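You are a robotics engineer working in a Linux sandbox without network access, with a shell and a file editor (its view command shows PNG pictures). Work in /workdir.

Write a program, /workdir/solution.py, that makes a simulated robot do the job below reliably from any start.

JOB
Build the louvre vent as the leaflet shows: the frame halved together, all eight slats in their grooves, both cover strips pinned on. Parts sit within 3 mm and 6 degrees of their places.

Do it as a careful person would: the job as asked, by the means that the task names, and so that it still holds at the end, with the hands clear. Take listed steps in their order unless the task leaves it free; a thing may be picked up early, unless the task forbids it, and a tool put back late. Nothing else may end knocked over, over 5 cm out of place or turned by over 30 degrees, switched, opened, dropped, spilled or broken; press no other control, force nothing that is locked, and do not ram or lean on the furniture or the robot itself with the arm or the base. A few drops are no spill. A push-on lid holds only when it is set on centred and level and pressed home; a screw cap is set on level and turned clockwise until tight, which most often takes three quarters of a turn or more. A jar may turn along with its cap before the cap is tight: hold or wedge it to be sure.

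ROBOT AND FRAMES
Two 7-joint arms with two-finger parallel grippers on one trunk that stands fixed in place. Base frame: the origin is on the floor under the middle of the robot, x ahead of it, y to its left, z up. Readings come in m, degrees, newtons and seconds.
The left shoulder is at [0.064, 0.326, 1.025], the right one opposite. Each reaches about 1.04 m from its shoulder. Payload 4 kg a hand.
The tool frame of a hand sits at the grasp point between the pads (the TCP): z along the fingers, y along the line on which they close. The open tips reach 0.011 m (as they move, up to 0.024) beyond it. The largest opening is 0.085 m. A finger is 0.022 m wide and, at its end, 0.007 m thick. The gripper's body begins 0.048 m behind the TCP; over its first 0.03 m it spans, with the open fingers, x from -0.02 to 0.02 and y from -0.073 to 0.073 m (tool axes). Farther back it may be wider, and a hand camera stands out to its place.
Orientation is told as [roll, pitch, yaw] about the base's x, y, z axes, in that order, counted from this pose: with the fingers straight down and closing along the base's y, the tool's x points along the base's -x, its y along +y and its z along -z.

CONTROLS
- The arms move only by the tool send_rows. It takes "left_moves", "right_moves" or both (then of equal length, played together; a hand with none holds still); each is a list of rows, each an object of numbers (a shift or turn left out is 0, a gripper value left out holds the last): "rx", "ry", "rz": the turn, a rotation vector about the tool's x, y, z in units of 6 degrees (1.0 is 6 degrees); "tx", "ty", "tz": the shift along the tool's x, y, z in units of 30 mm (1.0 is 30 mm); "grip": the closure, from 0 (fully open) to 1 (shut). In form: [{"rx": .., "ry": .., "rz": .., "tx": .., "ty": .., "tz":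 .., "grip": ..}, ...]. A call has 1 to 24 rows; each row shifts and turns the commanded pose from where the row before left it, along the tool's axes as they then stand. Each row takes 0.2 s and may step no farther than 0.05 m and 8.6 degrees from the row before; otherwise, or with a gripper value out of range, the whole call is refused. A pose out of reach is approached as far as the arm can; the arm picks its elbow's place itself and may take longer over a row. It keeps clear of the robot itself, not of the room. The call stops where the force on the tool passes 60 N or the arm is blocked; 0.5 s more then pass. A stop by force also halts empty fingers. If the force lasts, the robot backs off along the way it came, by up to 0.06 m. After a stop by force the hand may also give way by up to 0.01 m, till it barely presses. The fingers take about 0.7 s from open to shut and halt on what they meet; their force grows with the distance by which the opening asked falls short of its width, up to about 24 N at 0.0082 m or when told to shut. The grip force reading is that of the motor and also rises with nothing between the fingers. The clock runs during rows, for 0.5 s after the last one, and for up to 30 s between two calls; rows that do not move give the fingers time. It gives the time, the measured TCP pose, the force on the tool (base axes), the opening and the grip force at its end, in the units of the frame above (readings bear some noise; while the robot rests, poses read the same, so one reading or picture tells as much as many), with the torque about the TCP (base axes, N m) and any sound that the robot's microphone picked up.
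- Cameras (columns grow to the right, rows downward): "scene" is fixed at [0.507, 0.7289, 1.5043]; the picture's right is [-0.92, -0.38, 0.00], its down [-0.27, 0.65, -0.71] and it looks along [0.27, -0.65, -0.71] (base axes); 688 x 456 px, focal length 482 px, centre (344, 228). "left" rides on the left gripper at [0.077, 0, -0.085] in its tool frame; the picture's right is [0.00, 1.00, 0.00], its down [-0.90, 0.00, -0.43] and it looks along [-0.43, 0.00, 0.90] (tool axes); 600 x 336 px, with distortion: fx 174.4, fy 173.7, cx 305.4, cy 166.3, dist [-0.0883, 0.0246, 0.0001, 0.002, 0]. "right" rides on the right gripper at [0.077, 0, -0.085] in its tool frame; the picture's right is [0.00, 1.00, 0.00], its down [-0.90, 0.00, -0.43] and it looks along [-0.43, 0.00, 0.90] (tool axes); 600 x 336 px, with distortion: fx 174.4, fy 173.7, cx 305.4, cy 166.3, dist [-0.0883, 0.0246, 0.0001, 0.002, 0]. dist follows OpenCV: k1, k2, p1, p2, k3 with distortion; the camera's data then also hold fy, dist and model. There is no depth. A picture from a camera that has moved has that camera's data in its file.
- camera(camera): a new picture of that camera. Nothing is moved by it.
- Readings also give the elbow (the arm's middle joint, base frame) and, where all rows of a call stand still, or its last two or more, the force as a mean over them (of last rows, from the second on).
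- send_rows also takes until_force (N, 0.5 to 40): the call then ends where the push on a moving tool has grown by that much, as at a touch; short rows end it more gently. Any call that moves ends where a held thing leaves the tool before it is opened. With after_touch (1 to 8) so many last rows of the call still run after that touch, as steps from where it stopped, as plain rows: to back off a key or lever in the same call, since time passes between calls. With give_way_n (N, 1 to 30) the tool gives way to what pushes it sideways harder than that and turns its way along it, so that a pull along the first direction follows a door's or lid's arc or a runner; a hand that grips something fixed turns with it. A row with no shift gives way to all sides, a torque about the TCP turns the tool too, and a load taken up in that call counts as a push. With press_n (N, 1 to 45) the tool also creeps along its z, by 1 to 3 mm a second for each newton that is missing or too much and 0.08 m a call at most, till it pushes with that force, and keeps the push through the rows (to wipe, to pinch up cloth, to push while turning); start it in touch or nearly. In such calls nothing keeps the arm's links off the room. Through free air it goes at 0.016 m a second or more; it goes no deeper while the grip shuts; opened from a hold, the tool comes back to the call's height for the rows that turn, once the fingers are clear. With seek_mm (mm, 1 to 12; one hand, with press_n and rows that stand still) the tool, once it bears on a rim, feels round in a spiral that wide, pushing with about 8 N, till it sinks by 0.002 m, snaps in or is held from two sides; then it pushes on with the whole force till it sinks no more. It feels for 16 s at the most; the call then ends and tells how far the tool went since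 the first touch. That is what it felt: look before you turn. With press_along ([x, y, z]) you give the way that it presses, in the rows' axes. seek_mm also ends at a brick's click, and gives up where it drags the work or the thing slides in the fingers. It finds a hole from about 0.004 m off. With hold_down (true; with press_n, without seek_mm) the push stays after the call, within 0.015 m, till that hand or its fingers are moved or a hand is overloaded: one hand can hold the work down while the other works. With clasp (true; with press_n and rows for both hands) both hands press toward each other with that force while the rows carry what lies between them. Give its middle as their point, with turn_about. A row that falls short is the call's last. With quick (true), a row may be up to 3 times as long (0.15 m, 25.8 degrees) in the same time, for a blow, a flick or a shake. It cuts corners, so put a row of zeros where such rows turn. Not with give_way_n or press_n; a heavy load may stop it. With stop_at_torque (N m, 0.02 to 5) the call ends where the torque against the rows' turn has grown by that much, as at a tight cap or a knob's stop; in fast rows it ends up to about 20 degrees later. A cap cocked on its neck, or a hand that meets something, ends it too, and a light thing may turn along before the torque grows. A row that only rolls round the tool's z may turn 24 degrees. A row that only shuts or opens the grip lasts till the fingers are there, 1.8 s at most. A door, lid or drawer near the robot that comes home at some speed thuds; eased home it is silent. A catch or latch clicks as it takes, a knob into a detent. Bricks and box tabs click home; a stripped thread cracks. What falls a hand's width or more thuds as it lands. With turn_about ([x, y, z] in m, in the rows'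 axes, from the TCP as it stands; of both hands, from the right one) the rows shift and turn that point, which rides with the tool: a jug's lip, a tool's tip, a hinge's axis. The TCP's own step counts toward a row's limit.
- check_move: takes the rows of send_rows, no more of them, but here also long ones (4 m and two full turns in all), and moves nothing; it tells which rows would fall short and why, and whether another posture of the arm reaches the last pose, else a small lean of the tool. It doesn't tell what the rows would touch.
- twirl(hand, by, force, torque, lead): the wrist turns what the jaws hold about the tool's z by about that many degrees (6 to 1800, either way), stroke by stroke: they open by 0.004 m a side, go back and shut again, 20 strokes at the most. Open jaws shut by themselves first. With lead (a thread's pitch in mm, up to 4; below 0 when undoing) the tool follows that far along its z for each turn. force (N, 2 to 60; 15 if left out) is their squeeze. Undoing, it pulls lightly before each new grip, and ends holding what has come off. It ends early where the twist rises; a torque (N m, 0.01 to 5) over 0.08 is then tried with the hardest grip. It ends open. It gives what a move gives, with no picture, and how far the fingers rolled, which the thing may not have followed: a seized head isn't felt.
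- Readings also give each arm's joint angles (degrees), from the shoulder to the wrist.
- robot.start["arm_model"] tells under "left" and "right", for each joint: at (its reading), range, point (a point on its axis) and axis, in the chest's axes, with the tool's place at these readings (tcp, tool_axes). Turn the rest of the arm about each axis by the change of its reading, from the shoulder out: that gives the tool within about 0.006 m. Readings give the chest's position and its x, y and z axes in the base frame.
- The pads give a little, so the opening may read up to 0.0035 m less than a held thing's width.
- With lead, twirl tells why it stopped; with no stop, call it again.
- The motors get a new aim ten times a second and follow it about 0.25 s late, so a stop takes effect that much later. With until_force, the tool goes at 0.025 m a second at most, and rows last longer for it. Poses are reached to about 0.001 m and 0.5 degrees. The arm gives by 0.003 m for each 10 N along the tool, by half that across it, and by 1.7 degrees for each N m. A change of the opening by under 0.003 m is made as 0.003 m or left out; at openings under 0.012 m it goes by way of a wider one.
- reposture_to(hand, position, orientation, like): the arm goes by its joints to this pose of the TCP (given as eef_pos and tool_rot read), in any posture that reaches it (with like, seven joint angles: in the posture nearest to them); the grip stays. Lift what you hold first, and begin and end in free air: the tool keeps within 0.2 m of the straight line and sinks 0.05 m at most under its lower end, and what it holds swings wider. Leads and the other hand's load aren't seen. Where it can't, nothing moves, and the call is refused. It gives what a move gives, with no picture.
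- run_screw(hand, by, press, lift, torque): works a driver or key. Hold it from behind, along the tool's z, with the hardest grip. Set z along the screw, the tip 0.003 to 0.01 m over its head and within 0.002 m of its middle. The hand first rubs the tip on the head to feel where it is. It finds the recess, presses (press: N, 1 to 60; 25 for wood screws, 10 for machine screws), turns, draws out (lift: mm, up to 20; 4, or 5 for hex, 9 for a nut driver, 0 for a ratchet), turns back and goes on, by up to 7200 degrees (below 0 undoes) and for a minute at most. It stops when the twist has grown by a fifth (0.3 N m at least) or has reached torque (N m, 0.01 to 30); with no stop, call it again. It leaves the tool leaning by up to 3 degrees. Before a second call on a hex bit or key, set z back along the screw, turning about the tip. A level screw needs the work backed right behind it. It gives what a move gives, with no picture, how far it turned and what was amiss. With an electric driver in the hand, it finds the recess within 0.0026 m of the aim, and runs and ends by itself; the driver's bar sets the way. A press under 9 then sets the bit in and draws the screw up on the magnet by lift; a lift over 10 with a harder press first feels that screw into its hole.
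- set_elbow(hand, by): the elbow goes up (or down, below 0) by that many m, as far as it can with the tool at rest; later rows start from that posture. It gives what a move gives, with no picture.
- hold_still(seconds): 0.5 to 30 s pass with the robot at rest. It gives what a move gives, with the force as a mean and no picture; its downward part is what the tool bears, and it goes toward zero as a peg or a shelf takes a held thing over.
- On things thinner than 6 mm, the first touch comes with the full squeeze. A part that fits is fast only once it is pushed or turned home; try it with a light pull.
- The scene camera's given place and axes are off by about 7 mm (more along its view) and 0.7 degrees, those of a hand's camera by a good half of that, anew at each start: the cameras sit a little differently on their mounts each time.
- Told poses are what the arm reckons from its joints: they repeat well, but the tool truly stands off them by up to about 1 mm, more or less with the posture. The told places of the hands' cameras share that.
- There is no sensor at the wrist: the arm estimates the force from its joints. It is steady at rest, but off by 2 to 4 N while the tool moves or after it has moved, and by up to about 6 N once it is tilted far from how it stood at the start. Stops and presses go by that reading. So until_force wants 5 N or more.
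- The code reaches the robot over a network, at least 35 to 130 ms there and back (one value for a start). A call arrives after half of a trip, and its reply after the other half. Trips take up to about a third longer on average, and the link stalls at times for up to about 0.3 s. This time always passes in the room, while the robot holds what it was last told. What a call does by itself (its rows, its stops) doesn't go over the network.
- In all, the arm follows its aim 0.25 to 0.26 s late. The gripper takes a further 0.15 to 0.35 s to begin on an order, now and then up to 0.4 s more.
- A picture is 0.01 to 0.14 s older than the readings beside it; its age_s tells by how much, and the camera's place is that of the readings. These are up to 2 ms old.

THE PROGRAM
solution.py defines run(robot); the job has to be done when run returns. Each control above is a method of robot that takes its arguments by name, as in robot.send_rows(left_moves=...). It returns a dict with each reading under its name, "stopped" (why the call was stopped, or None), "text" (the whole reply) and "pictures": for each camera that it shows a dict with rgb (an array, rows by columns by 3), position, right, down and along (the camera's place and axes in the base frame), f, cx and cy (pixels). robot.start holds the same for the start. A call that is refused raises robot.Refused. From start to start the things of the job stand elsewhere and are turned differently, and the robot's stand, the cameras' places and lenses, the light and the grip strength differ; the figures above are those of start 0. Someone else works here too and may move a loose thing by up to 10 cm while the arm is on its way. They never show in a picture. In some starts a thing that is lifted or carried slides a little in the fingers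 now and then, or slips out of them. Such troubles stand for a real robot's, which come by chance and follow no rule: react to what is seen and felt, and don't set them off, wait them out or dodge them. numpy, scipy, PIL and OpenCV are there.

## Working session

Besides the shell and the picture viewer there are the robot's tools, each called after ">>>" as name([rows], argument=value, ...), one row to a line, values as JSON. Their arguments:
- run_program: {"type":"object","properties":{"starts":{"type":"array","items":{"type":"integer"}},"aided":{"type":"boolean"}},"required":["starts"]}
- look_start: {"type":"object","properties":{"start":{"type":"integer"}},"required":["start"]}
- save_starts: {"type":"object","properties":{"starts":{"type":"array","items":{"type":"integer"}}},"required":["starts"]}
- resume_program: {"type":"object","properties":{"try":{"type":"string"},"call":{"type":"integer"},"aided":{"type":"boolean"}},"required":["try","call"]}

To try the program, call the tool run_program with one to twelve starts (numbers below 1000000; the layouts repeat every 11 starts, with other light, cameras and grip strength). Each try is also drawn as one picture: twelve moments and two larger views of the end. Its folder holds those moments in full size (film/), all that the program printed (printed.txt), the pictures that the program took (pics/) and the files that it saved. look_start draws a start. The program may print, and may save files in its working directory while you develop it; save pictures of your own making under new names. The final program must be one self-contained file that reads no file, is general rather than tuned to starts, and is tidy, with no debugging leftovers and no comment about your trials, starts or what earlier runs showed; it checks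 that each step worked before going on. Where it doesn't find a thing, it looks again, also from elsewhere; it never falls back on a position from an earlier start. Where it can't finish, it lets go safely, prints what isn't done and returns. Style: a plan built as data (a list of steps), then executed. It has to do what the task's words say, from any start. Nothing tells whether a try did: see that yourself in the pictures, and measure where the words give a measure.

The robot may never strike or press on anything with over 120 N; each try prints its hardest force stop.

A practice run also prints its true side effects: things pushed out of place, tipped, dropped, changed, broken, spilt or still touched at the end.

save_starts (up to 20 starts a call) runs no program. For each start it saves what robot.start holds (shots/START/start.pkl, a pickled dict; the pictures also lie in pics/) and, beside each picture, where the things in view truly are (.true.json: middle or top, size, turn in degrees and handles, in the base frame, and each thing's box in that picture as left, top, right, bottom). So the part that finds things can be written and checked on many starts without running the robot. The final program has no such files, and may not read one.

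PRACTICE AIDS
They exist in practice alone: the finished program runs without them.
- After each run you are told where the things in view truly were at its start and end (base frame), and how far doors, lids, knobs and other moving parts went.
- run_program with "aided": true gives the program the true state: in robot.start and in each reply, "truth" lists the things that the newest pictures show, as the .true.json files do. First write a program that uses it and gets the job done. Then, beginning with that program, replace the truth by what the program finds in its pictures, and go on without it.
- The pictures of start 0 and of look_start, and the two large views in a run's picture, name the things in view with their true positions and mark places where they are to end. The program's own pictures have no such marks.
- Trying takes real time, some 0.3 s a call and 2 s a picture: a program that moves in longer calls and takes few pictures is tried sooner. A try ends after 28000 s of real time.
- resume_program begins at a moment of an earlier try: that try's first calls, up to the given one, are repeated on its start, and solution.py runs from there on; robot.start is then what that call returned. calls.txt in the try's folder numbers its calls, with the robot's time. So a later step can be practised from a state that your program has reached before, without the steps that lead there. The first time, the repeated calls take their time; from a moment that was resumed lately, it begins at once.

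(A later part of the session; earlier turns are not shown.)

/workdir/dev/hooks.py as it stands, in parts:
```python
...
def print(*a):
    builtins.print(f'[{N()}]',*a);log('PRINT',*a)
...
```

>>> run_program(starts=[76,77,78,79,80,81,82,83,84,85,86])

```text
start 76: the program ran to its end; ended at 643 s after 436 calls; force stops 0; side effects: none; picture: runs/055_start76/film.png
truly, at the start (base frame, m): far vent side middle [0.828, -0.022, 0.762], turned -96.0 degrees; near vent side middle [0.637, 0.0, 0.762], turned -98.0 degrees; vent end middle [0.752, -0.223, 0.762], turned -91.0 degrees; cover strip middle [0.717, -0.347, 0.746], turned 1.0 degrees; vent end middle [0.739, -0.288, 0.762], turned -96.0 degrees; cover strip middle [0.829, -0.441, 0.746], turned -13.0 degrees; louvre slat middle [0.781, 0.398, 0.769], turned -95.0 degrees; louvre slat middle [0.778, 0.369, 0.769], turned -95.0 degrees; louvre slat middle [0.776, 0.34, 0.769], turned -95.0 degrees; louvre slat middle [0.774, 0.311, 0.769], turned -95.0 degrees; louvre slat middle [0.771, 0.283, 0.769], turned -95.0 degrees; louvre slat middle [0.769, 0.254, 0.769], turned -95.0 degrees; louvre slat middle [0.767, 0.225, 0.769], turned -95.0 degrees; louvre slat middle [0.764, 0.196, 0.769], turned -95.0 degrees; headed pin middle [0.614, 0.376, 0.769], turned -92.0 degrees; headed pin middle [0.612, 0.338, 0.769], turned -92.0 degrees
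truly, at the end (base frame, m): far vent side middle [0.75, -0.015, 0.762], turned -102.0 degrees; near vent side middle [0.594, 0.02, 0.762], turned -102.0 degrees; vent end middle [0.702, 0.139, 0.762], turned -103.0 degrees; cover strip middle [0.751, -0.015, 0.79], turned 78.0 degrees; vent end middle [0.642, -0.134, 0.762], turned -103.0 degrees; cover strip middle [0.594, 0.02, 0.79], turned 78.0 degrees; louvre slat middle [0.65, -0.097, 0.764], turned -103.0 degrees; louvre slat middle [0.656, -0.068, 0.764], turned -103.0 degrees; louvre slat middle [0.662, -0.04, 0.764], turned -103.0 degrees; louvre slat middle [0.669, -0.012, 0.764], turned -103.0 degrees; louvre slat middle [0.675, 0.017, 0.764], turned -103.0 degrees; louvre slat middle [0.682, 0.045, 0.764], turned -103.0 degrees; louvre slat middle [0.688, 0.073, 0.764], turned -103.0 degrees; louvre slat middle [0.694, 0.102, 0.764], turned -103.0 degrees; headed pin middle [0.624, 0.156, 0.789], turned -76.0 degrees; headed pin middle [0.564, -0.117, 0.789], turned -114.0 degrees
The louvre vent is built.

start 77: the program ran to its end; ended at 637 s after 434 calls; force stops 0; side effects: none; picture: runs/055_start77/film.png
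truly, at the start (base frame, m): far vent side middle [0.849, -0.017, 0.762], turned -93.0 degrees; near vent side middle [0.565, 0.029, 0.762], turned -94.0 degrees; vent end middle [0.797, -0.232, 0.762], turned -95.0 degrees; cover strip middle [0.755, -0.345, 0.746], turned -2.0 degrees; vent end middle [0.721, -0.297, 0.762], turned -90.0 degrees; cover strip middle [0.768, -0.446, 0.746], turned 6.0 degrees; louvre slat middle [0.773, 0.446, 0.769], turned -98.0 degrees; louvre slat middle [0.769, 0.418, 0.769], turned -98.0 degrees; louvre slat middle [0.766, 0.389, 0.769], turned -98.0 degrees; louvre slat middle [0.762, 0.36, 0.769], turned -98.0 degrees; louvre slat middle [0.758, 0.331, 0.769], turned -98.0 degrees; louvre slat middle [0.754, 0.303, 0.769], turned -98.0 degrees; louvre slat middle [0.75, 0.274, 0.769], turned -98.0 degrees; louvre slat middle [0.746, 0.245, 0.769], turned -98.0 degrees; headed pin middle [0.606, 0.396, 0.769], turned -94.0 degrees; headed pin middle [0.603, 0.358, 0.769], turned -94.0 degrees
truly, at the end (base frame, m): far vent side middle [0.731, 0.034, 0.762], turned -96.0 degrees; near vent side middle [0.571, 0.049, 0.762], turned -96.0 degrees; vent end middle [0.664, 0.181, 0.762], turned -95.0 degrees; cover strip middle [0.731, 0.034, 0.79], turned 85.0 degrees; vent end middle [0.637, -0.098, 0.762], turned -95.0 degrees; cover strip middle [0.571, 0.049, 0.79], turned 84.0 degrees; louvre slat middle [0.64, -0.06, 0.764], turned -95.0 degrees; louvre slat middle [0.643, -0.031, 0.764], turned -95.0 degrees; louvre slat middle [0.646, -0.002, 0.764], turned -95.0 degrees; louvre slat middle [0.649, 0.027, 0.764], turned -95.0 degrees; louvre slat middle [0.652, 0.056, 0.764], turned -95.0 degrees; louvre slat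 middle [0.655, 0.084, 0.764], turned -95.0 degrees; louvre slat middle [0.658, 0.113, 0.764], turned -95.0 degrees; louvre slat middle [0.661, 0.142, 0.764], turned -95.0 degrees; headed pin middle [0.584, 0.188, 0.789], turned -63.0 degrees; headed pin middle [0.557, -0.09, 0.789], turned -123.0 degrees
end 2: the end 2 slipped out of the fingers
The louvre vent is built.

start 78: the program ran to its end; ended at 584 s after 414 calls; force stops 0; side effects: none; picture: runs/055_start78/film.png
truly, at the start (base frame, m): far vent side middle [0.838, -0.017, 0.762], turned -103.0 degrees; near vent side middle [0.655, 0.026, 0.762], turned -91.0 degrees; vent end middle [0.692, -0.223, 0.762], turned -90.0 degrees; cover strip middle [0.755, -0.343, 0.746], turned -3.0 degrees; vent end middle [0.733, -0.276, 0.762], turned -92.0 degrees; cover strip middle [0.726, -0.428, 0.746], turned 8.0 degrees; louvre slat middle [0.736, 0.452, 0.769], turned -91.0 degrees; louvre slat middle [0.735, 0.423, 0.769], turned -91.0 degrees; louvre slat middle [0.735, 0.394, 0.769], turned -91.0 degrees; louvre slat middle [0.734, 0.365, 0.769], turned -91.0 degrees; louvre slat middle [0.734, 0.336, 0.769], turned -91.0 degrees; louvre slat middle [0.733, 0.307, 0.769], turned -91.0 degrees; louvre slat middle [0.733, 0.278, 0.769], turned -91.0 degrees; louvre slat middle [0.732, 0.249, 0.769], turned -91.0 degrees; headed pin middle [0.581, 0.366, 0.769], turned -78.0 degrees; headed pin middle [0.589, 0.329, 0.769], turned -78.0 degrees
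truly, at the end (base frame, m): far vent side middle [0.742, 0.009, 0.762], turned -99.0 degrees; near vent side middle [0.584, 0.034, 0.762], turned -99.0 degrees; vent end middle [0.684, 0.16, 0.762], turned -99.0 degrees; cover strip middle [0.742, 0.009, 0.79], turned 81.0 degrees; vent end middle [0.642, -0.117, 0.762], turned -99.0 degrees; cover strip middle [0.584, 0.034, 0.79], turned 81.0 degrees; louvre slat middle [0.647, -0.079, 0.764], turned -99.0 degrees; louvre slat middle [0.652, -0.05, 0.764], turned -99.0 degrees; louvre slat middle [0.657, -0.022, 0.764], turned -99.0 degrees; louvre slat middle [0.66, 0.007, 0.764], turned -99.0 degrees; louvre slat middle [0.665, 0.036, 0.764], turned -99.0 degrees; louvre slat middle [0.669, 0.064, 0.764], turned -99.0 degrees; louvre slat middle [0.674, 0.093, 0.764], turned -99.0 degrees; louvre slat middle [0.678, 0.121, 0.764], turned -99.0 degrees; headed pin middle [0.606, 0.173, 0.789], turned -75.0 degrees; headed pin middle [0.563, -0.104, 0.789], turned -113.0 degrees
The louvre vent is built.

start 79: the program ran to its end; ended at 665 s after 443 calls; force stops 0; side effects: none; picture: runs/055_start79/film.png
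truly, at the start (base frame, m): far vent side middle [0.824, -0.016, 0.762], turned -79.0 degrees; near vent side middle [0.568, 0.028, 0.762], turned -92.0 degrees; vent end middle [0.801, -0.229, 0.762], turned -92.0 degrees; cover strip middle [0.77, -0.337, 0.746], turned -3.0 degrees; vent end middle [0.687, -0.284, 0.762], turned -93.0 degrees; cover strip middle [0.694, -0.419, 0.746], turned -1.0 degrees; louvre slat middle [0.726, 0.438, 0.769], turned -81.0 degrees; louvre slat middle [0.73, 0.409, 0.769], turned -81.0 degrees; louvre slat middle [0.735, 0.38, 0.769], turned -81.0 degrees; louvre slat middle [0.739, 0.352, 0.769], turned -81.0 degrees; louvre slat middle [0.743, 0.323, 0.769], turned -81.0 degrees; louvre slat middle [0.748, 0.294, 0.769], turned -81.0 degrees; louvre slat middle [0.752, 0.266, 0.769], turned -81.0 degrees; louvre slat middle [0.757, 0.237, 0.769], turned -81.0 degrees; headed pin middle [0.613, 0.348, 0.769], turned -89.0 degrees; headed pin middle [0.613, 0.31, 0.769], turned -89.0 degrees
truly, at the end (base frame, m): far vent side middle [0.749, -0.015, 0.762], turned -102.0 degrees; near vent side middle [0.592, 0.018, 0.762], turned -102.0 degrees; vent end middle [0.7, 0.139, 0.762], turned -102.0 degrees; cover strip middle [0.75, -0.014, 0.79], turned 78.0 degrees; vent end middle [0.642, -0.136, 0.762], turned -102.0 degrees; cover strip middle [0.593, 0.018, 0.79], turned 78.0 degrees; louvre slat middle [0.65, -0.098, 0.764], turned -102.0 degrees; louvre slat middle [0.655, -0.069, 0.764], turned -102.0 degrees; louvre slat middle [0.661, -0.041, 0.764], turned -102.0 degrees; louvre slat middle [0.667, -0.013, 0.764], turned -102.0 degrees; louvre slat middle [0.673, 0.016, 0.764], turned -102.0 degrees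; louvre slat middle [0.679, 0.044, 0.764], turned -102.0 degrees; louvre slat middle [0.686, 0.072, 0.764], turned -102.0 degrees; louvre slat middle [0.691, 0.101, 0.764], turned -102.0 degrees; headed pin middle [0.621, 0.155, 0.789], turned -76.0 degrees; headed pin middle [0.564, -0.119, 0.789], turned -114.0 degrees
cover strip 1: the cover strip 1 was not caught
cover strip 1: the cover strip 1 slipped out of the fingers
The louvre vent is built.

start 80: the program ran to its end; ended at 574 s after 398 calls; force stops 0; side effects: none; picture: runs/055_start80/film.png
truly, at the start (base frame, m): far vent side middle [0.775, 0.002, 0.762], turned -91.0 degrees; near vent side middle [0.631, -0.016, 0.762], turned -90.0 degrees; vent end middle [0.732, -0.232, 0.762], turned -86.0 degrees; cover strip middle [0.811, -0.351, 0.746], turned 1.0 degrees; vent end middle [0.739, -0.277, 0.762], turned -89.0 degrees; cover strip middle [0.767, -0.419, 0.746], turned 4.0 degrees; louvre slat middle [0.778, 0.46, 0.769], turned -94.0 degrees; louvre slat middle [0.776, 0.431, 0.769], turned -94.0 degrees; louvre slat middle [0.774, 0.403, 0.769], turned -94.0 degrees; louvre slat middle [0.772, 0.374, 0.769], turned -94.0 degrees; louvre slat middle [0.77, 0.345, 0.769], turned -94.0 degrees; louvre slat middle [0.768, 0.316, 0.769], turned -94.0 degrees; louvre slat middle [0.766, 0.287, 0.769], turned -94.0 degrees; louvre slat middle [0.764, 0.258, 0.769], turned -94.0 degrees; headed pin middle [0.613, 0.386, 0.769], turned -76.0 degrees; headed pin middle [0.623, 0.349, 0.769], turned -76.0 degrees
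truly, at the end (base frame, m): far vent side middle [0.732, 0.034, 0.762], turned -95.0 degrees; near vent side middle [0.572, 0.048, 0.762], turned -95.0 degrees; vent end middle [0.665, 0.181, 0.762], turned -95.0 degrees; cover strip middle [0.732, 0.034, 0.79], turned 85.0 degrees; vent end middle [0.64, -0.098, 0.762], turned -95.0 degrees; cover strip middle [0.573, 0.049, 0.79], turned 85.0 degrees; louvre slat middle [0.643, -0.06, 0.764], turned -95.0 degrees; louvre slat middle [0.645, -0.031, 0.764], turned -95.0 degrees; louvre slat middle [0.648, -0.002, 0.764], turned -95.0 degrees; louvre slat middle [0.651, 0.026, 0.764], turned -95.0 degrees; louvre slat middle [0.654, 0.055, 0.764], turned -95.0 degrees; louvre slat middle [0.656, 0.084, 0.764], turned -95.0 degrees; louvre slat middle [0.659, 0.113, 0.764], turned -95.0 degrees; louvre slat middle [0.661, 0.142, 0.764], turned -95.0 degrees; headed pin middle [0.586, 0.188, 0.789], turned -72.0 degrees; headed pin middle [0.56, -0.091, 0.789], turned -113.0 degrees
The louvre vent is built.

start 81: the program ran to its end; ended at 696 s after 465 calls; force stops 0; side effects: none; picture: runs/055_start81/film.png
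truly, at the start (base frame, m): far vent side middle [0.788, -0.019, 0.762], turned -77.0 degrees; near vent side middle [0.695, 0.014, 0.762], turned -85.0 degrees; vent end middle [0.679, -0.232, 0.762], turned -93.0 degrees; cover strip middle [0.85, -0.345, 0.746], turned 3.0 degrees; vent end middle [0.681, -0.276, 0.762], turned -90.0 degrees; cover strip middle [0.719, -0.443, 0.746], turned -16.0 degrees; louvre slat middle [0.769, 0.437, 0.769], turned -93.0 degrees; louvre slat middle [0.767, 0.408, 0.769], turned -93.0 degrees; louvre slat middle [0.765, 0.379, 0.769], turned -93.0 degrees; louvre slat middle [0.764, 0.35, 0.769], turned -93.0 degrees; louvre slat middle [0.762, 0.321, 0.769], turned -93.0 degrees; louvre slat middle [0.76, 0.292, 0.769], turned -93.0 degrees; louvre slat middle [0.759, 0.263, 0.769], turned -93.0 degrees; louvre slat middle [0.757, 0.234, 0.769], turned -93.0 degrees; headed pin middle [0.575, 0.372, 0.769], turned -92.0 degrees; headed pin middle [0.574, 0.334, 0.769], turned -92.0 degrees
truly, at the end (base frame, m): far vent side middle [0.733, 0.033, 0.762], turned -96.0 degrees; near vent side middle [0.574, 0.05, 0.762], turned -96.0 degrees; vent end middle [0.669, 0.181, 0.762], turned -96.0 degrees; cover strip middle [0.734, 0.033, 0.79], turned 84.0 degrees; vent end middle [0.639, -0.098, 0.762], turned -96.0 degrees; cover strip middle [0.574, 0.05, 0.79], turned 84.0 degrees; louvre slat middle [0.642, -0.059, 0.764], turned -96.0 degrees; louvre slat middle [0.646, -0.031, 0.764], turned -96.0 degrees; louvre slat middle [0.648, -0.002, 0.764], turned -96.0 degrees; louvre slat middle [0.652, 0.027, 0.764], turned -96.0 degrees; louvre slat middle [0.656, 0.056, 0.764], turned -96.0 degrees; louvre slat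 middle [0.658, 0.085, 0.764], turned -96.0 degrees; louvre slat middle [0.661, 0.113, 0.764], turned -96.0 degrees; louvre slat middle [0.664, 0.142, 0.764], turned -96.0 degrees; headed pin middle [0.589, 0.19, 0.789], turned -73.0 degrees; headed pin middle [0.559, -0.089, 0.789], turned -113.0 degrees
slat 3: the slat 3 does not go into its grooves
slat 6: the slat 6 does not go into its grooves
The louvre vent is built.

start 82: the program ran to its end; ended at 614 s after 414 calls; force stops 0; side effects: none; picture: runs/055_start82/film.png
truly, at the start (base frame, m): far vent side middle [0.791, -0.026, 0.762], turned -110.0 degrees; near vent side middle [0.603, -0.015, 0.762], turned -105.0 degrees; vent end middle [0.692, -0.224, 0.762], turned -91.0 degrees; cover strip middle [0.723, -0.334, 0.746], turned 0.0 degrees; vent end middle [0.663, -0.278, 0.762], turned -97.0 degrees; cover strip middle [0.784, -0.43, 0.746], turned -10.0 degrees; louvre slat middle [0.767, 0.404, 0.769], turned -102.0 degrees; louvre slat middle [0.761, 0.376, 0.769], turned -102.0 degrees; louvre slat middle [0.755, 0.347, 0.769], turned -102.0 degrees; louvre slat middle [0.749, 0.319, 0.769], turned -102.0 degrees; louvre slat middle [0.743, 0.29, 0.769], turned -102.0 degrees; louvre slat middle [0.736, 0.262, 0.769], turned -102.0 degrees; louvre slat middle [0.73, 0.234, 0.769], turned -102.0 degrees; louvre slat middle [0.724, 0.205, 0.769], turned -102.0 degrees; headed pin middle [0.569, 0.306, 0.769], turned -82.0 degrees; headed pin middle [0.575, 0.268, 0.769], turned -82.0 degrees
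truly, at the end (base frame, m): far vent side middle [0.791, -0.015, 0.762], turned -102.0 degrees; near vent side middle [0.634, 0.019, 0.762], turned -102.0 degrees; vent end middle [0.741, 0.139, 0.762], turned -102.0 degrees; cover strip middle [0.791, -0.015, 0.79], turned 78.0 degrees; vent end middle [0.683, -0.135, 0.762], turned -102.0 degrees; cover strip middle [0.634, 0.02, 0.79], turned 78.0 degrees; louvre slat middle [0.691, -0.098, 0.764], turned -102.0 degrees; louvre slat middle [0.696, -0.069, 0.764], turned -102.0 degrees; louvre slat middle [0.703, -0.041, 0.764], turned -102.0 degrees; louvre slat middle [0.709, -0.013, 0.764], turned -102.0 degrees; louvre slat middle [0.714, 0.016, 0.764], turned -102.0 degrees; louvre slat middle [0.721, 0.044, 0.764], turned -102.0 degrees; louvre slat middle [0.727, 0.072, 0.764], turned -102.0 degrees; louvre slat middle [0.733, 0.101, 0.764], turned -102.0 degrees; headed pin middle [0.663, 0.156, 0.789], turned -75.0 degrees; headed pin middle [0.605, -0.118, 0.789], turned -113.0 degrees
The louvre vent is built.

start 83: the program ran to its end; ended at 702 s after 479 calls; force stops 0; side effects: none; picture: runs/055_start83/film.png
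truly, at the start (base frame, m): far vent side middle [0.86, 0.005, 0.762], turned -93.0 degrees; near vent side middle [0.701, -0.022, 0.762], turned -97.0 degrees; vent end middle [0.657, -0.229, 0.762], turned -85.0 degrees; cover strip middle [0.743, -0.352, 0.746], turned -1.0 degrees; vent end middle [0.742, -0.279, 0.762], turned -88.0 degrees; cover strip middle [0.72, -0.426, 0.746], turned -7.0 degrees; louvre slat middle [0.788, 0.415, 0.769], turned -104.0 degrees; louvre slat middle [0.781, 0.387, 0.769], turned -104.0 degrees; louvre slat middle [0.774, 0.359, 0.769], turned -104.0 degrees; louvre slat middle [0.767, 0.331, 0.769], turned -104.0 degrees; louvre slat middle [0.76, 0.302, 0.769], turned -104.0 degrees; louvre slat middle [0.753, 0.274, 0.769], turned -104.0 degrees; louvre slat middle [0.746, 0.246, 0.769], turned -104.0 degrees; louvre slat middle [0.739, 0.218, 0.769], turned -104.0 degrees; headed pin middle [0.623, 0.38, 0.769], turned -90.0 degrees; headed pin middle [0.623, 0.342, 0.769], turned -90.0 degrees
truly, at the end (base frame, m): far vent side middle [0.743, 0.01, 0.762], turned -99.0 degrees; near vent side middle [0.584, 0.034, 0.762], turned -99.0 degrees; vent end middle [0.684, 0.16, 0.762], turned -99.0 degrees; cover strip middle [0.743, 0.01, 0.79], turned 82.0 degrees; vent end middle [0.643, -0.116, 0.762], turned -99.0 degrees; cover strip middle [0.584, 0.034, 0.79], turned 82.0 degrees; louvre slat middle [0.648, -0.079, 0.764], turned -99.0 degrees; louvre slat middle [0.652, -0.05, 0.764], turned -99.0 degrees; louvre slat middle [0.657, -0.022, 0.764], turned -99.0 degrees; louvre slat middle [0.66, 0.007, 0.764], turned -99.0 degrees; louvre slat middle [0.665, 0.036, 0.764], turned -99.0 degrees; louvre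 slat middle [0.67, 0.064, 0.764], turned -99.0 degrees; louvre slat middle [0.674, 0.093, 0.764], turned -99.0 degrees; louvre slat middle [0.679, 0.122, 0.764], turned -99.0 degrees; headed pin middle [0.605, 0.172, 0.789], turned -74.0 degrees; headed pin middle [0.564, -0.105, 0.789], turned -110.0 degrees
cover strip 1: the cover strip 1 was not caught
The louvre vent is built.

start 84: the program ran to its end; ended at 633 s after 445 calls; force stops 0; side effects: none; picture: runs/055_start84/film.png
truly, at the start (base frame, m): far vent side middle [0.821, -0.03, 0.762], turned -116.0 degrees; near vent side middle [0.657, 0.029, 0.762], turned -75.0 degrees; vent end middle [0.724, -0.235, 0.762], turned -94.0 degrees; cover strip middle [0.732, -0.338, 0.746], turned -4.0 degrees; vent end middle [0.749, -0.289, 0.762], turned -90.0 degrees; cover strip middle [0.791, -0.426, 0.746], turned -1.0 degrees; louvre slat middle [0.776, 0.432, 0.769], turned -94.0 degrees; louvre slat middle [0.774, 0.403, 0.769], turned -94.0 degrees; louvre slat middle [0.772, 0.374, 0.769], turned -94.0 degrees; louvre slat middle [0.77, 0.345, 0.769], turned -94.0 degrees; louvre slat middle [0.768, 0.317, 0.769], turned -94.0 degrees; louvre slat middle [0.766, 0.288, 0.769], turned -94.0 degrees; louvre slat middle [0.764, 0.259, 0.769], turned -94.0 degrees; louvre slat middle [0.762, 0.23, 0.769], turned -94.0 degrees; headed pin middle [0.615, 0.398, 0.769], turned -90.0 degrees; headed pin middle [0.615, 0.36, 0.769], turned -90.0 degrees
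truly, at the end (base frame, m): far vent side middle [0.733, 0.033, 0.762], turned -95.0 degrees; near vent side middle [0.573, 0.047, 0.762], turned -95.0 degrees; vent end middle [0.667, 0.179, 0.762], turned -95.0 degrees; cover strip middle [0.733, 0.032, 0.79], turned 84.0 degrees; vent end middle [0.64, -0.099, 0.762], turned -95.0 degrees; cover strip middle [0.574, 0.048, 0.79], turned 84.0 degrees; louvre slat middle [0.643, -0.061, 0.764], turned -95.0 degrees; louvre slat middle [0.645, -0.032, 0.764], turned -95.0 degrees; louvre slat middle [0.649, -0.004, 0.764], turned -95.0 degrees; louvre slat middle [0.651, 0.025, 0.764], turned -95.0 degrees; louvre slat middle [0.655, 0.054, 0.764], turned -95.0 degrees; louvre slat middle [0.657, 0.083, 0.764], turned -95.0 degrees; louvre slat middle [0.66, 0.112, 0.764], turned -95.0 degrees; louvre slat middle [0.663, 0.141, 0.764], turned -95.0 degrees; headed pin middle [0.587, 0.187, 0.789], turned -72.0 degrees; headed pin middle [0.56, -0.092, 0.789], turned -111.0 degrees
The louvre vent is built.

start 85: the program ran to its end; ended at 586 s after 401 calls; force stops 0; side effects: none; picture: runs/055_start85/film.png
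truly, at the start (base frame, m): far vent side middle [0.794, -0.025, 0.762], turned -104.0 degrees; near vent side middle [0.626, -0.037, 0.762], turned -108.0 degrees; vent end middle [0.736, -0.229, 0.762], turned -88.0 degrees; cover strip middle [0.738, -0.343, 0.746], turned 1.0 degrees; vent end middle [0.717, -0.283, 0.762], turned -83.0 degrees; cover strip middle [0.8, -0.453, 0.746], turned 12.0 degrees; louvre slat middle [0.736, 0.422, 0.769], turned -92.0 degrees; louvre slat middle [0.735, 0.393, 0.769], turned -92.0 degrees; louvre slat middle [0.733, 0.364, 0.769], turned -92.0 degrees; louvre slat middle [0.732, 0.335, 0.769], turned -92.0 degrees; louvre slat middle [0.731, 0.306, 0.769], turned -92.0 degrees; louvre slat middle [0.73, 0.277, 0.769], turned -92.0 degrees; louvre slat middle [0.728, 0.248, 0.769], turned -92.0 degrees; louvre slat middle [0.727, 0.219, 0.769], turned -92.0 degrees; headed pin middle [0.577, 0.283, 0.769], turned -93.0 degrees; headed pin middle [0.575, 0.246, 0.769], turned -93.0 degrees
truly, at the end (base frame, m): far vent side middle [0.781, -0.016, 0.762], turned -102.0 degrees; near vent side middle [0.624, 0.017, 0.762], turned -102.0 degrees; vent end middle [0.731, 0.137, 0.762], turned -102.0 degrees; cover strip middle [0.781, -0.016, 0.79], turned 78.0 degrees; vent end middle [0.674, -0.136, 0.762], turned -102.0 degrees; cover strip middle [0.625, 0.017, 0.79], turned 78.0 degrees; louvre slat middle [0.681, -0.099, 0.764], turned -102.0 degrees; louvre slat middle [0.687, -0.071, 0.764], turned -102.0 degrees; louvre slat middle [0.694, -0.042, 0.764], turned -102.0 degrees; louvre slat middle [0.699, -0.014, 0.764], turned -102.0 degrees; louvre slat middle [0.704, 0.015, 0.764], turned -102.0 degrees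; louvre slat middle [0.711, 0.043, 0.764], turned -102.0 degrees; louvre slat middle [0.718, 0.071, 0.764], turned -102.0 degrees; louvre slat middle [0.723, 0.1, 0.764], turned -102.0 degrees; headed pin middle [0.653, 0.154, 0.789], turned -75.0 degrees; headed pin middle [0.595, -0.12, 0.789], turned -113.0 degrees
The louvre vent is built.

start 86: the program ran to its end; ended at 748 s after 479 calls; force stops 0; side effects: none; picture: runs/055_start86/film.png
truly, at the start (base frame, m): far vent side middle [0.775, -0.027, 0.762], turned -97.0 degrees; near vent side middle [0.693, 0.014, 0.762], turned -91.0 degrees; vent end middle [0.757, -0.237, 0.762], turned -89.0 degrees; cover strip middle [0.778, -0.34, 0.746], turned -4.0 degrees; vent end middle [0.698, -0.281, 0.762], turned -90.0 degrees; cover strip middle [0.814, -0.418, 0.746], turned 1.0 degrees; louvre slat middle [0.782, 0.444, 0.769], turned -101.0 degrees; louvre slat middle [0.776, 0.416, 0.769], turned -101.0 degrees; louvre slat middle [0.771, 0.387, 0.769], turned -101.0 degrees; louvre slat middle [0.765, 0.359, 0.769], turned -101.0 degrees; louvre slat middle [0.76, 0.33, 0.769], turned -101.0 degrees; louvre slat middle [0.754, 0.302, 0.769], turned -101.0 degrees; louvre slat middle [0.749, 0.273, 0.769], turned -101.0 degrees; louvre slat middle [0.743, 0.245, 0.769], turned -101.0 degrees; headed pin middle [0.573, 0.252, 0.769], turned -88.0 degrees; headed pin middle [0.575, 0.214, 0.769], turned -88.0 degrees
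truly, at the end (base frame, m): far vent side middle [0.789, -0.015, 0.762], turned -102.0 degrees; near vent side middle [0.633, 0.019, 0.762], turned -102.0 degrees; vent end middle [0.741, 0.139, 0.762], turned -102.0 degrees; cover strip middle [0.789, -0.016, 0.79], turned 78.0 degrees; vent end middle [0.682, -0.135, 0.762], turned -102.0 degrees; cover strip middle [0.633, 0.019, 0.79], turned 78.0 degrees; louvre slat middle [0.689, -0.098, 0.764], turned -102.0 degrees; louvre slat middle [0.695, -0.069, 0.764], turned -102.0 degrees; louvre slat middle [0.701, -0.041, 0.764], turned -102.0 degrees; louvre slat middle [0.708, -0.013, 0.764], turned -102.0 degrees; louvre slat middle [0.714, 0.016, 0.764], turned -102.0 degrees; louvre slat middle [0.719, 0.044, 0.764], turned -102.0 degrees; louvre slat middle [0.726, 0.072, 0.764], turned -102.0 degrees; louvre slat middle [0.732, 0.101, 0.764], turned -102.0 degrees; headed pin middle [0.662, 0.156, 0.789], turned -56.0 degrees; headed pin middle [0.603, -0.118, 0.789], turned -113.0 degrees
slat 4: the slat 4 slipped out of the fingers
slat 4: the slat 4 does not go into its grooves
slat 7: the slat 7 has slid in the fingers
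cover strip 1: the cover strip 1 is not where it was
The louvre vent is built.
```

```bash
cd /workdir; md5sum solution.py dev/clean_055.py; cat dev/tol.py; head -3 dev/tol043.txt; cat dev/ends.py; ls runs/055_start76 | head; ls runs/055_start76/film | tail -4
```

```text
cb423f8fbac9497fac9cac4eb48b2704  solution.py
cb423f8fbac9497fac9cac4eb48b2704  dev/clean_055.py
import sys,numpy as np
model=np.array([(80,0),(-80,0),(0,140),(80,0),(0,-140),(-80,0)]+[(0,29*(i-3.5)) for i in range(8)]+[(-80,140),(-80,-140)],float)
names='far near end1 strip1 end2 strip2'.split()+[f'slat{8-i}' for i in range(8)]+['pin4','pin3']
for l in open(sys.argv[1]):
    v=l.split();p=1000*np.array(v[1:],float).reshape(-1,2)
    a,b=model-model.mean(0),p-p.mean(0)
    th=np.arctan2((a[:,0]*b[:,1]-a[:,1]*b[:,0]).sum(),(a*b).sum())
    R=np.array([[np.cos(th),-np.sin(th)],[np.sin(th),np.cos(th)]])
    e=b@R-a; n=np.linalg.norm(e,axis=1); n0=np.linalg.norm(e-e[0],axis=1)
    print(v[0],'heading %.1f'%np.degrees(th),'worst off best fit %.1f mm (%s)'%(n.max(),names[n.argmax()]),'worst relative to far side %.1f'%n0.max())
61 .742 .010 .584 .034 .684 .160 .742 .010 .642 -.116 .584 .034 .646 -.078 .651 -.050 .657 -.021 .660 .008 .664 .036 .669 .065 .673 .093 .678 .122 .605 .173 .563 -.104
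62 .732 .036 .573 .052 .666 .183 .733 .037 .639 -.095 .573 .052 .642 -.057 .645 -.028 .648 .0 .651 .029 .655 .058 .658 .087 .659 .116 .662 .145 .586 .191 .559 -.088
63 .781 -.014 .624 .018 .730 .139 .781 -.014 .674 -.136 .624 .018 .683 -.098 .688 -.070 .693 -.041 .699 -.013 .705 .016 .711 .044 .717 .072 .722 .101 .652 .155 .596 -.119
"""ends.py RUNPREFIX : first frame / last frame difference and last frame for each try -> v/a.png"""
import sys,glob,cv2,numpy as np
ims=[]
for d in sorted(sum((glob.glob(f'/workdir/runs/{p}_*') for p in sys.argv[1:]),[])):
    f=sorted(glob.glob(d+'/film/*.png'));a,b=cv2.imread(f[0]),cv2.imread(f[-1])
    g=lambda i:cv2.GaussianBlur(cv2.cvtColor(i,cv2.COLOR_BGR2GRAY),(0,0),1.2)
    diff=cv2.absdiff(g(a),g(b))>35
    o=(255*(b/255.)**.7).astype(np.uint8);c,_=cv2.findContours(diff.astype(np.uint8),cv2.RETR_EXTERNAL,cv2.CHAIN_APPROX_NONE)
    cv2.drawContours(o,[k for k in c if cv2.contourArea(k)>60],-1,(0,255,0),1)
    o=o[20:420,100:560];o=cv2.resize(o,None,fx=.9,fy=.9,interpolation=cv2.INTER_AREA)
    cv2.putText(o,d.split('/')[-1],(4,16),0,.55,(0,255,255),2);ims.append(o)
k=4 if len(ims)!=6 and len(ims)!=9 else 3
ims+=[ims[0]*0]*(-len(ims)%k)
cv2.imwrite('/workdir/v/a.png',np.vstack([np.hstack(ims[i:i+k]) for i in range(0,len(ims),k)]))
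calls.txt
film
film.png
pics
printed.txt
solution.py
08_329s.png
09_435s.png
10_539s.png
11_643s.png
```

```bash
cd /workdir && cat > dev/tol055.txt <<'EOF'
76 .750 -.015 .594 .020 .702 .139 .751 -.015 .642 -.134 .594 .020 .650 -.097 .656 -.068 .662 -.040 .669 -.012 .675 .017 .682 .045 .688 .073 .694 .102 .624 .156 .564 -.117
77 .731 .034 .571 .049 .664 .181 .731 .034 .637 -.098 .571 .049 .640 -.060 .643 -.031 .646 -.002 .649 .027 .652 .056 .655 .084 .658 .113 .661 .142 .584 .188 .557 -.090
78 .742 .009 .584 .034 .684 .160 .742 .009 .642 -.117 .584 .034 .647 -.079 .652 -.050 .657 -.022 .660 .007 .665 .036 .669 .064 .674 .093 .678 .121 .606 .173 .563 -.104
79 .749 -.015 .592 .018 .700 .139 .750 -.014 .642 -.136 .593 .018 .650 -.098 .655 -.069 .661 -.041 .667 -.013 .673 .016 .679 .044 .686 .072 .691 .101 .621 .155 .564 -.119
80 .732 .034 .572 .048 .665 .181 .732 .034 .640 -.098 .573 .049 .643 -.060 .645 -.031 .648 -.002 .651 .026 .654 .055 .656 .084 .659 .113 .661 .142 .586 .188 .560 -.091
81 .733 .033 .574 .050 .669 .181 .734 .033 .639 -.098 .574 .050 .642 -.059 .646 -.031 .648 -.002 .652 .027 .656 .056 .658 .085 .661 .113 .664 .142 .589 .190 .559 -.089
82 .791 -.015 .634 .019 .741 .139 .791 -.015 .683 -.135 .634 .020 .691 -.098 .696 -.069 .703 -.041 .709 -.013 .714 .016 .721 .044 .727 .072 .733 .101 .663 .156 .605 -.118
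83 .743 .010 .584 .034 .684 .160 .743 .010 .643 -.116 .584 .034 .648 -.079 .652 -.050 .657 -.022 .660 .007 .665 .036 .670 .064 .674 .093 .679 .122 .605 .172 .564 -.105
84 .733 .033 .573 .047 .667 .179 .733 .032 .640 -.099 .574 .048 .643 -.061 .645 -.032 .649 -.004 .651 .025 .655 .054 .657 .083 .660 .112 .663 .141 .587 .187 .560 -.092
85 .781 -.016 .624 .017 .731 .137 .781 -.016 .674 -.136 .625 .017 .681 -.099 .687 -.071 .694 -.042 .699 -.014 .704 .015 .711 .043 .718 .071 .723 .100 .653 .154 .595 -.120
86 .789 -.015 .633 .019 .741 .139 .789 -.016 .682 -.135 .633 .019 .689 -.098 .695 -.069 .701 -.041 .708 -.013 .714 .016 .719 .044 .726 .072 .732 .101 .662 .156 .603 -.118
EOF
python dev/tol.py dev/tol055.txt; python dev/ends.py 055; cp v/a.png v/ends055.png
python - <<'EOF'
import glob,cv2,numpy as np
ims=[]
for d in sorted(glob.glob('/workdir/runs/055_start*')):
    f=sorted(glob.glob(d+'/pics/*_right.png'))[-1]
    im=cv2.imread(f)[::-1,::-1];im=(255*(im/255.)**.7).astype(np.uint8)[:, 110:490].copy()
    im=cv2.resize(im,None,fx=1.25,fy=1.25,interpolation=cv2.INTER_CUBIC)
    cv2.putText(im,d[-2:],(4,18),0,.7,(0,255,255),2);ims.append(im)
ims.append(ims[0]*0)
cv2.imwrite('/workdir/v/pins055.png',np.vstack([np.hstack(ims[i:i+4]) for i in range(0,12,4)]))
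EOF
for s in 76 77 78 79 80 81 82 83 84 85 86; do cmp runs/055_start$s/solution.py solution.py; done
```

```text
76 heading -12.5 worst off best fit 0.8 mm (strip1) worst relative to far side 1.0
77 heading -5.6 worst off best fit 1.0 mm (far) worst relative to far side 1.7
78 heading -8.8 worst off best fit 1.1 mm (pin4) worst relative to far side 1.3
79 heading -11.8 worst off best fit 1.4 mm (strip1) worst relative to far side 1.4
80 heading -5.2 worst off best fit 0.7 mm (strip2) worst relative to far side 0.9
81 heading -6.2 worst off best fit 0.9 mm (slat6) worst relative to far side 1.0
82 heading -12.1 worst off best fit 1.4 mm (strip2) worst relative to far side 1.8
83 heading -8.5 worst off best fit 1.2 mm (slat5) worst relative to far side 1.8
84 heading -5.5 worst off best fit 1.1 mm (slat7) worst relative to far side 1.7
85 heading -11.9 worst off best fit 1.4 mm (slat4) worst relative to far side 1.7
86 heading -12.2 worst off best fit 1.0 mm (slat3) worst relative to far side 1.2
```

View /workdir/v/ends055.png

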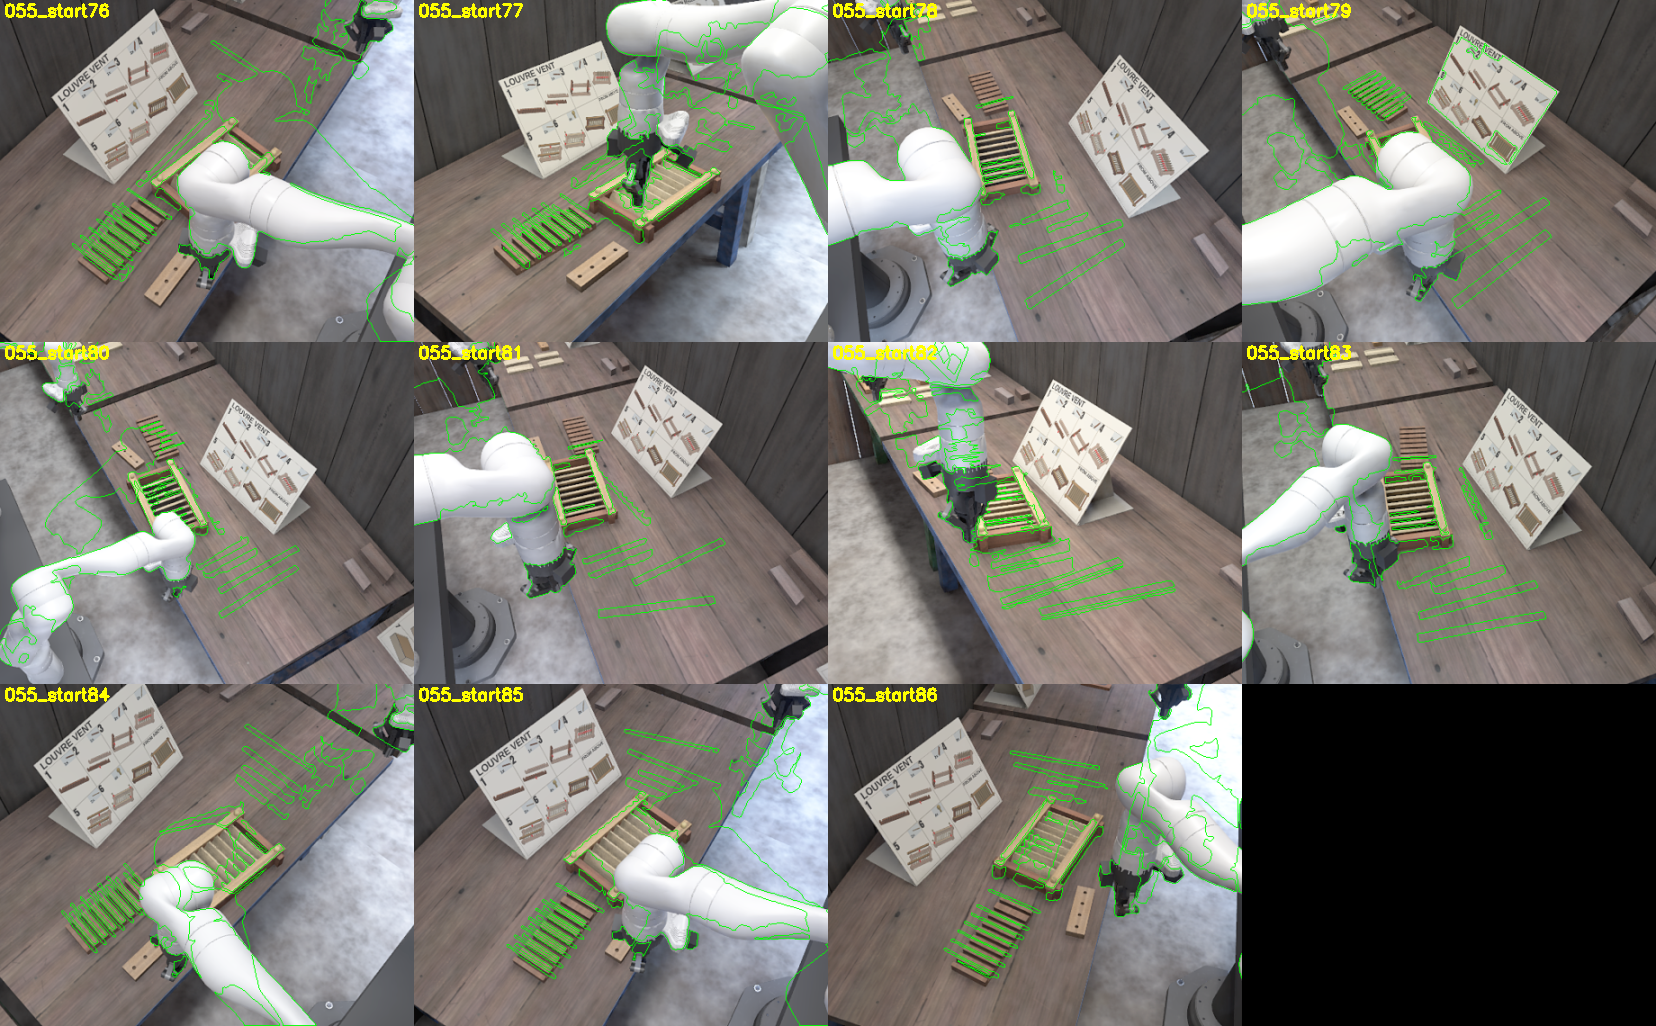

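View /workdir/v/pins055.png

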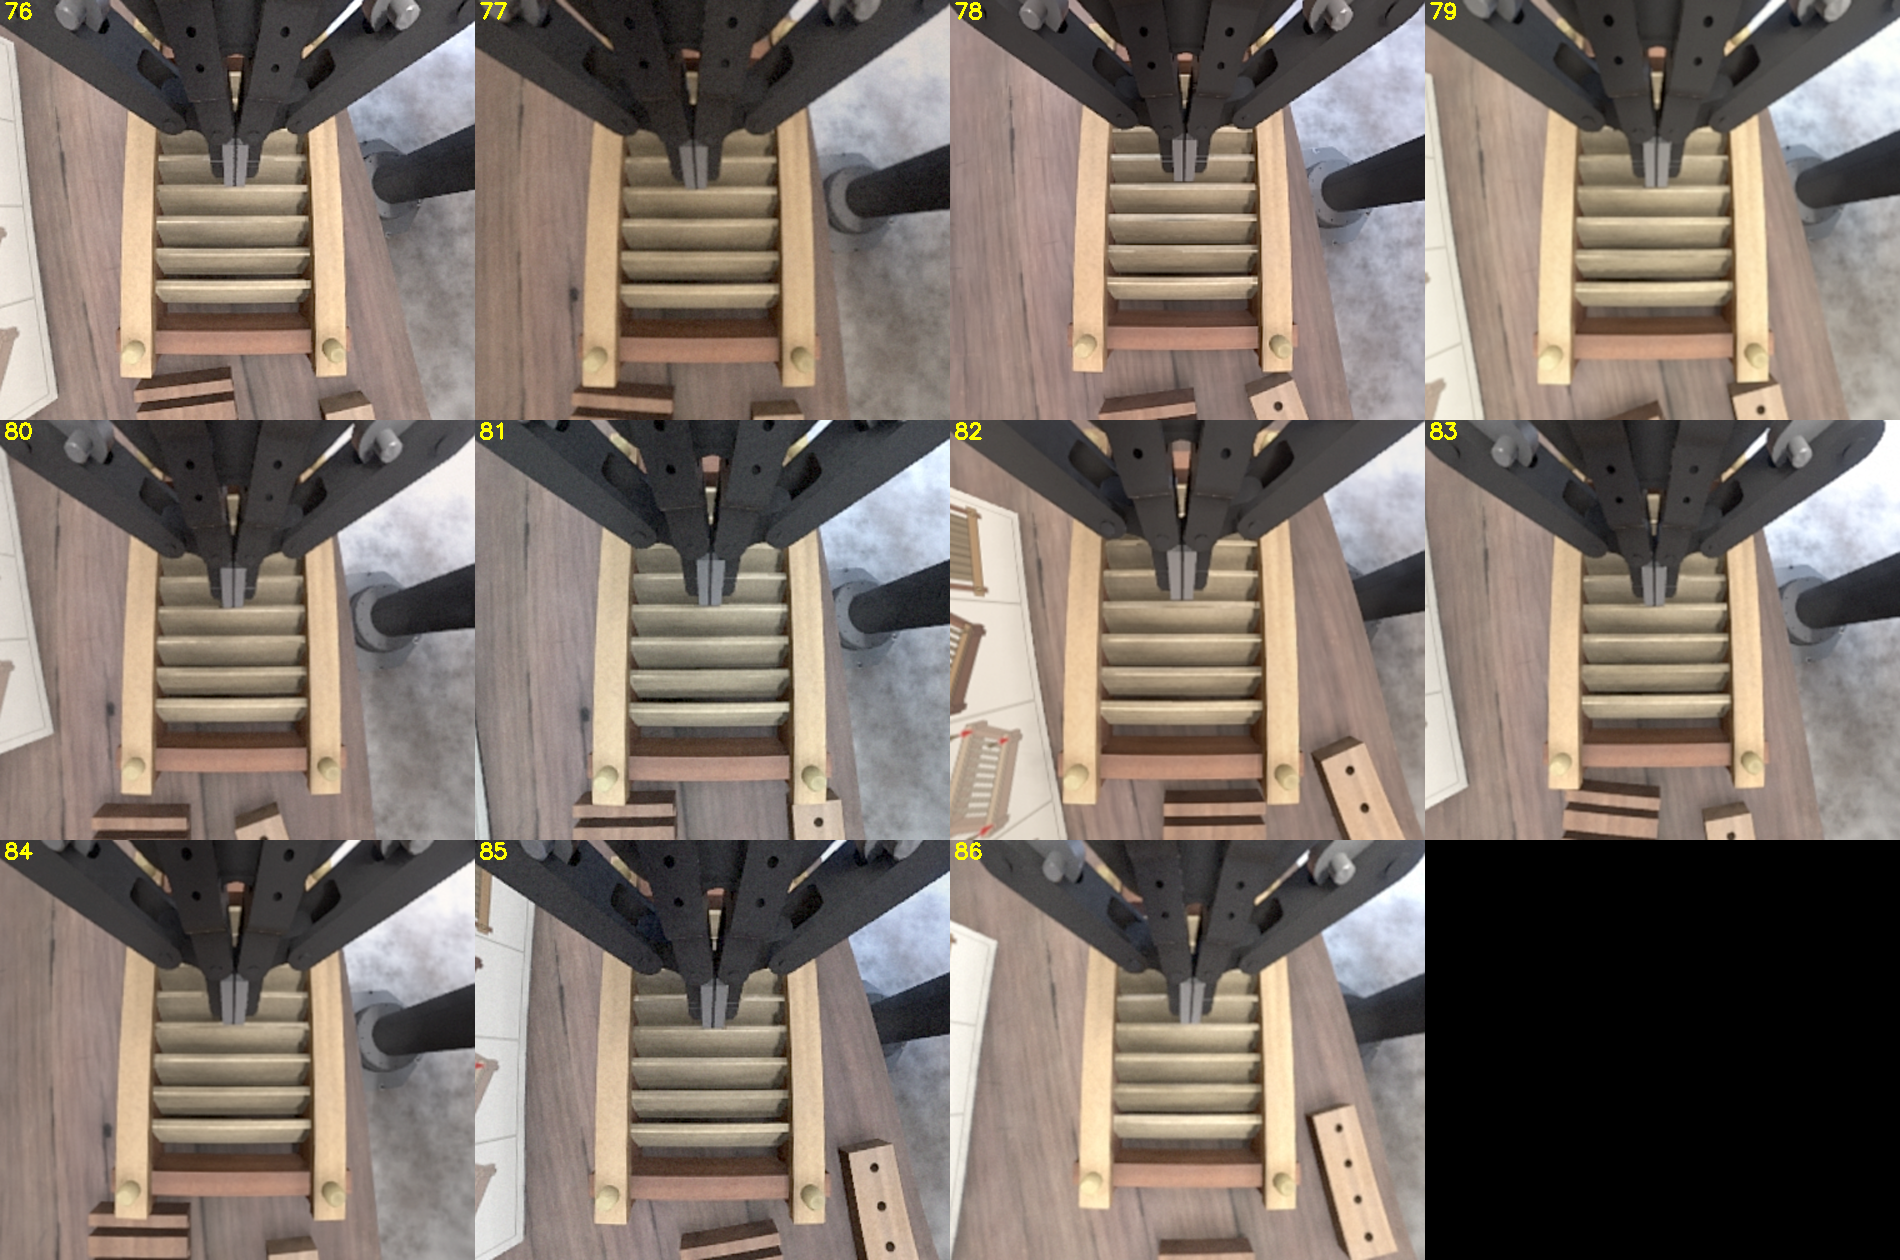

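```bash
cd /workdir && python - <<'EOF'
import glob,cv2,numpy as np
ims=[]
for d in sorted(glob.glob('/workdir/runs/055_start*')):
    f=sorted(glob.glob(d+'/pics/*_right.png'))[-2]
    im=cv2.imread(f)[::-1,::-1];im=(255*(im/255.)**.7).astype(np.uint8)[60:, 110:490].copy()
    im=cv2.resize(im,None,fx=1.1,fy=1.1,interpolation=cv2.INTER_CUBIC)
    cv2.putText(im,d[-2:],(4,18),0,.7,(0,255,255),2);ims.append(im)
ims.append(ims[0]*0)
cv2.imwrite('/workdir/v/pins055b.png',np.vstack([np.hstack(ims[i:i+4]) for i in range(0,12,4)]))
F=sorted(glob.glob('/workdir/runs/055_start79/film/*.png'))
g=lambda f:cv2.cvtColor(cv2.imread(f),cv2.COLOR_BGR2GRAY).astype(np.float32)
a=g(F[0]);print(a.shape)
t=a[100:150,370:430]
for f in F:
    r=cv2.matchTemplate(g(f),t,cv2.TM_CCOEFF_NORMED);_,s,_,loc=cv2.minMaxLoc(r);print(f[-12:],round(s,2),loc[0]-370,loc[1]-100)
EOF
cat runs/055_start79/printed.txt; ls runs/055_start79/pics | grep -c png
```

```text
(400, 640)
lm/00_0s.png 1.0 0 0
m/01_26s.png 0.96 0 0
m/02_68s.png 0.94 0 0
/03_100s.png 0.96 0 0
/04_131s.png 0.96 0 0
/05_166s.png 0.96 0 0
/06_210s.png 0.96 0 0
/07_264s.png 0.96 0 0
/08_331s.png 0.96 0 0
/09_441s.png 0.96 0 0
/10_559s.png 0.96 0 0
/11_665s.png 1.0 0 0
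cover strip 1: the cover strip 1 was not caught
cover strip 1: the cover strip 1 slipped out of the fingers
The louvre vent is built.
96
```

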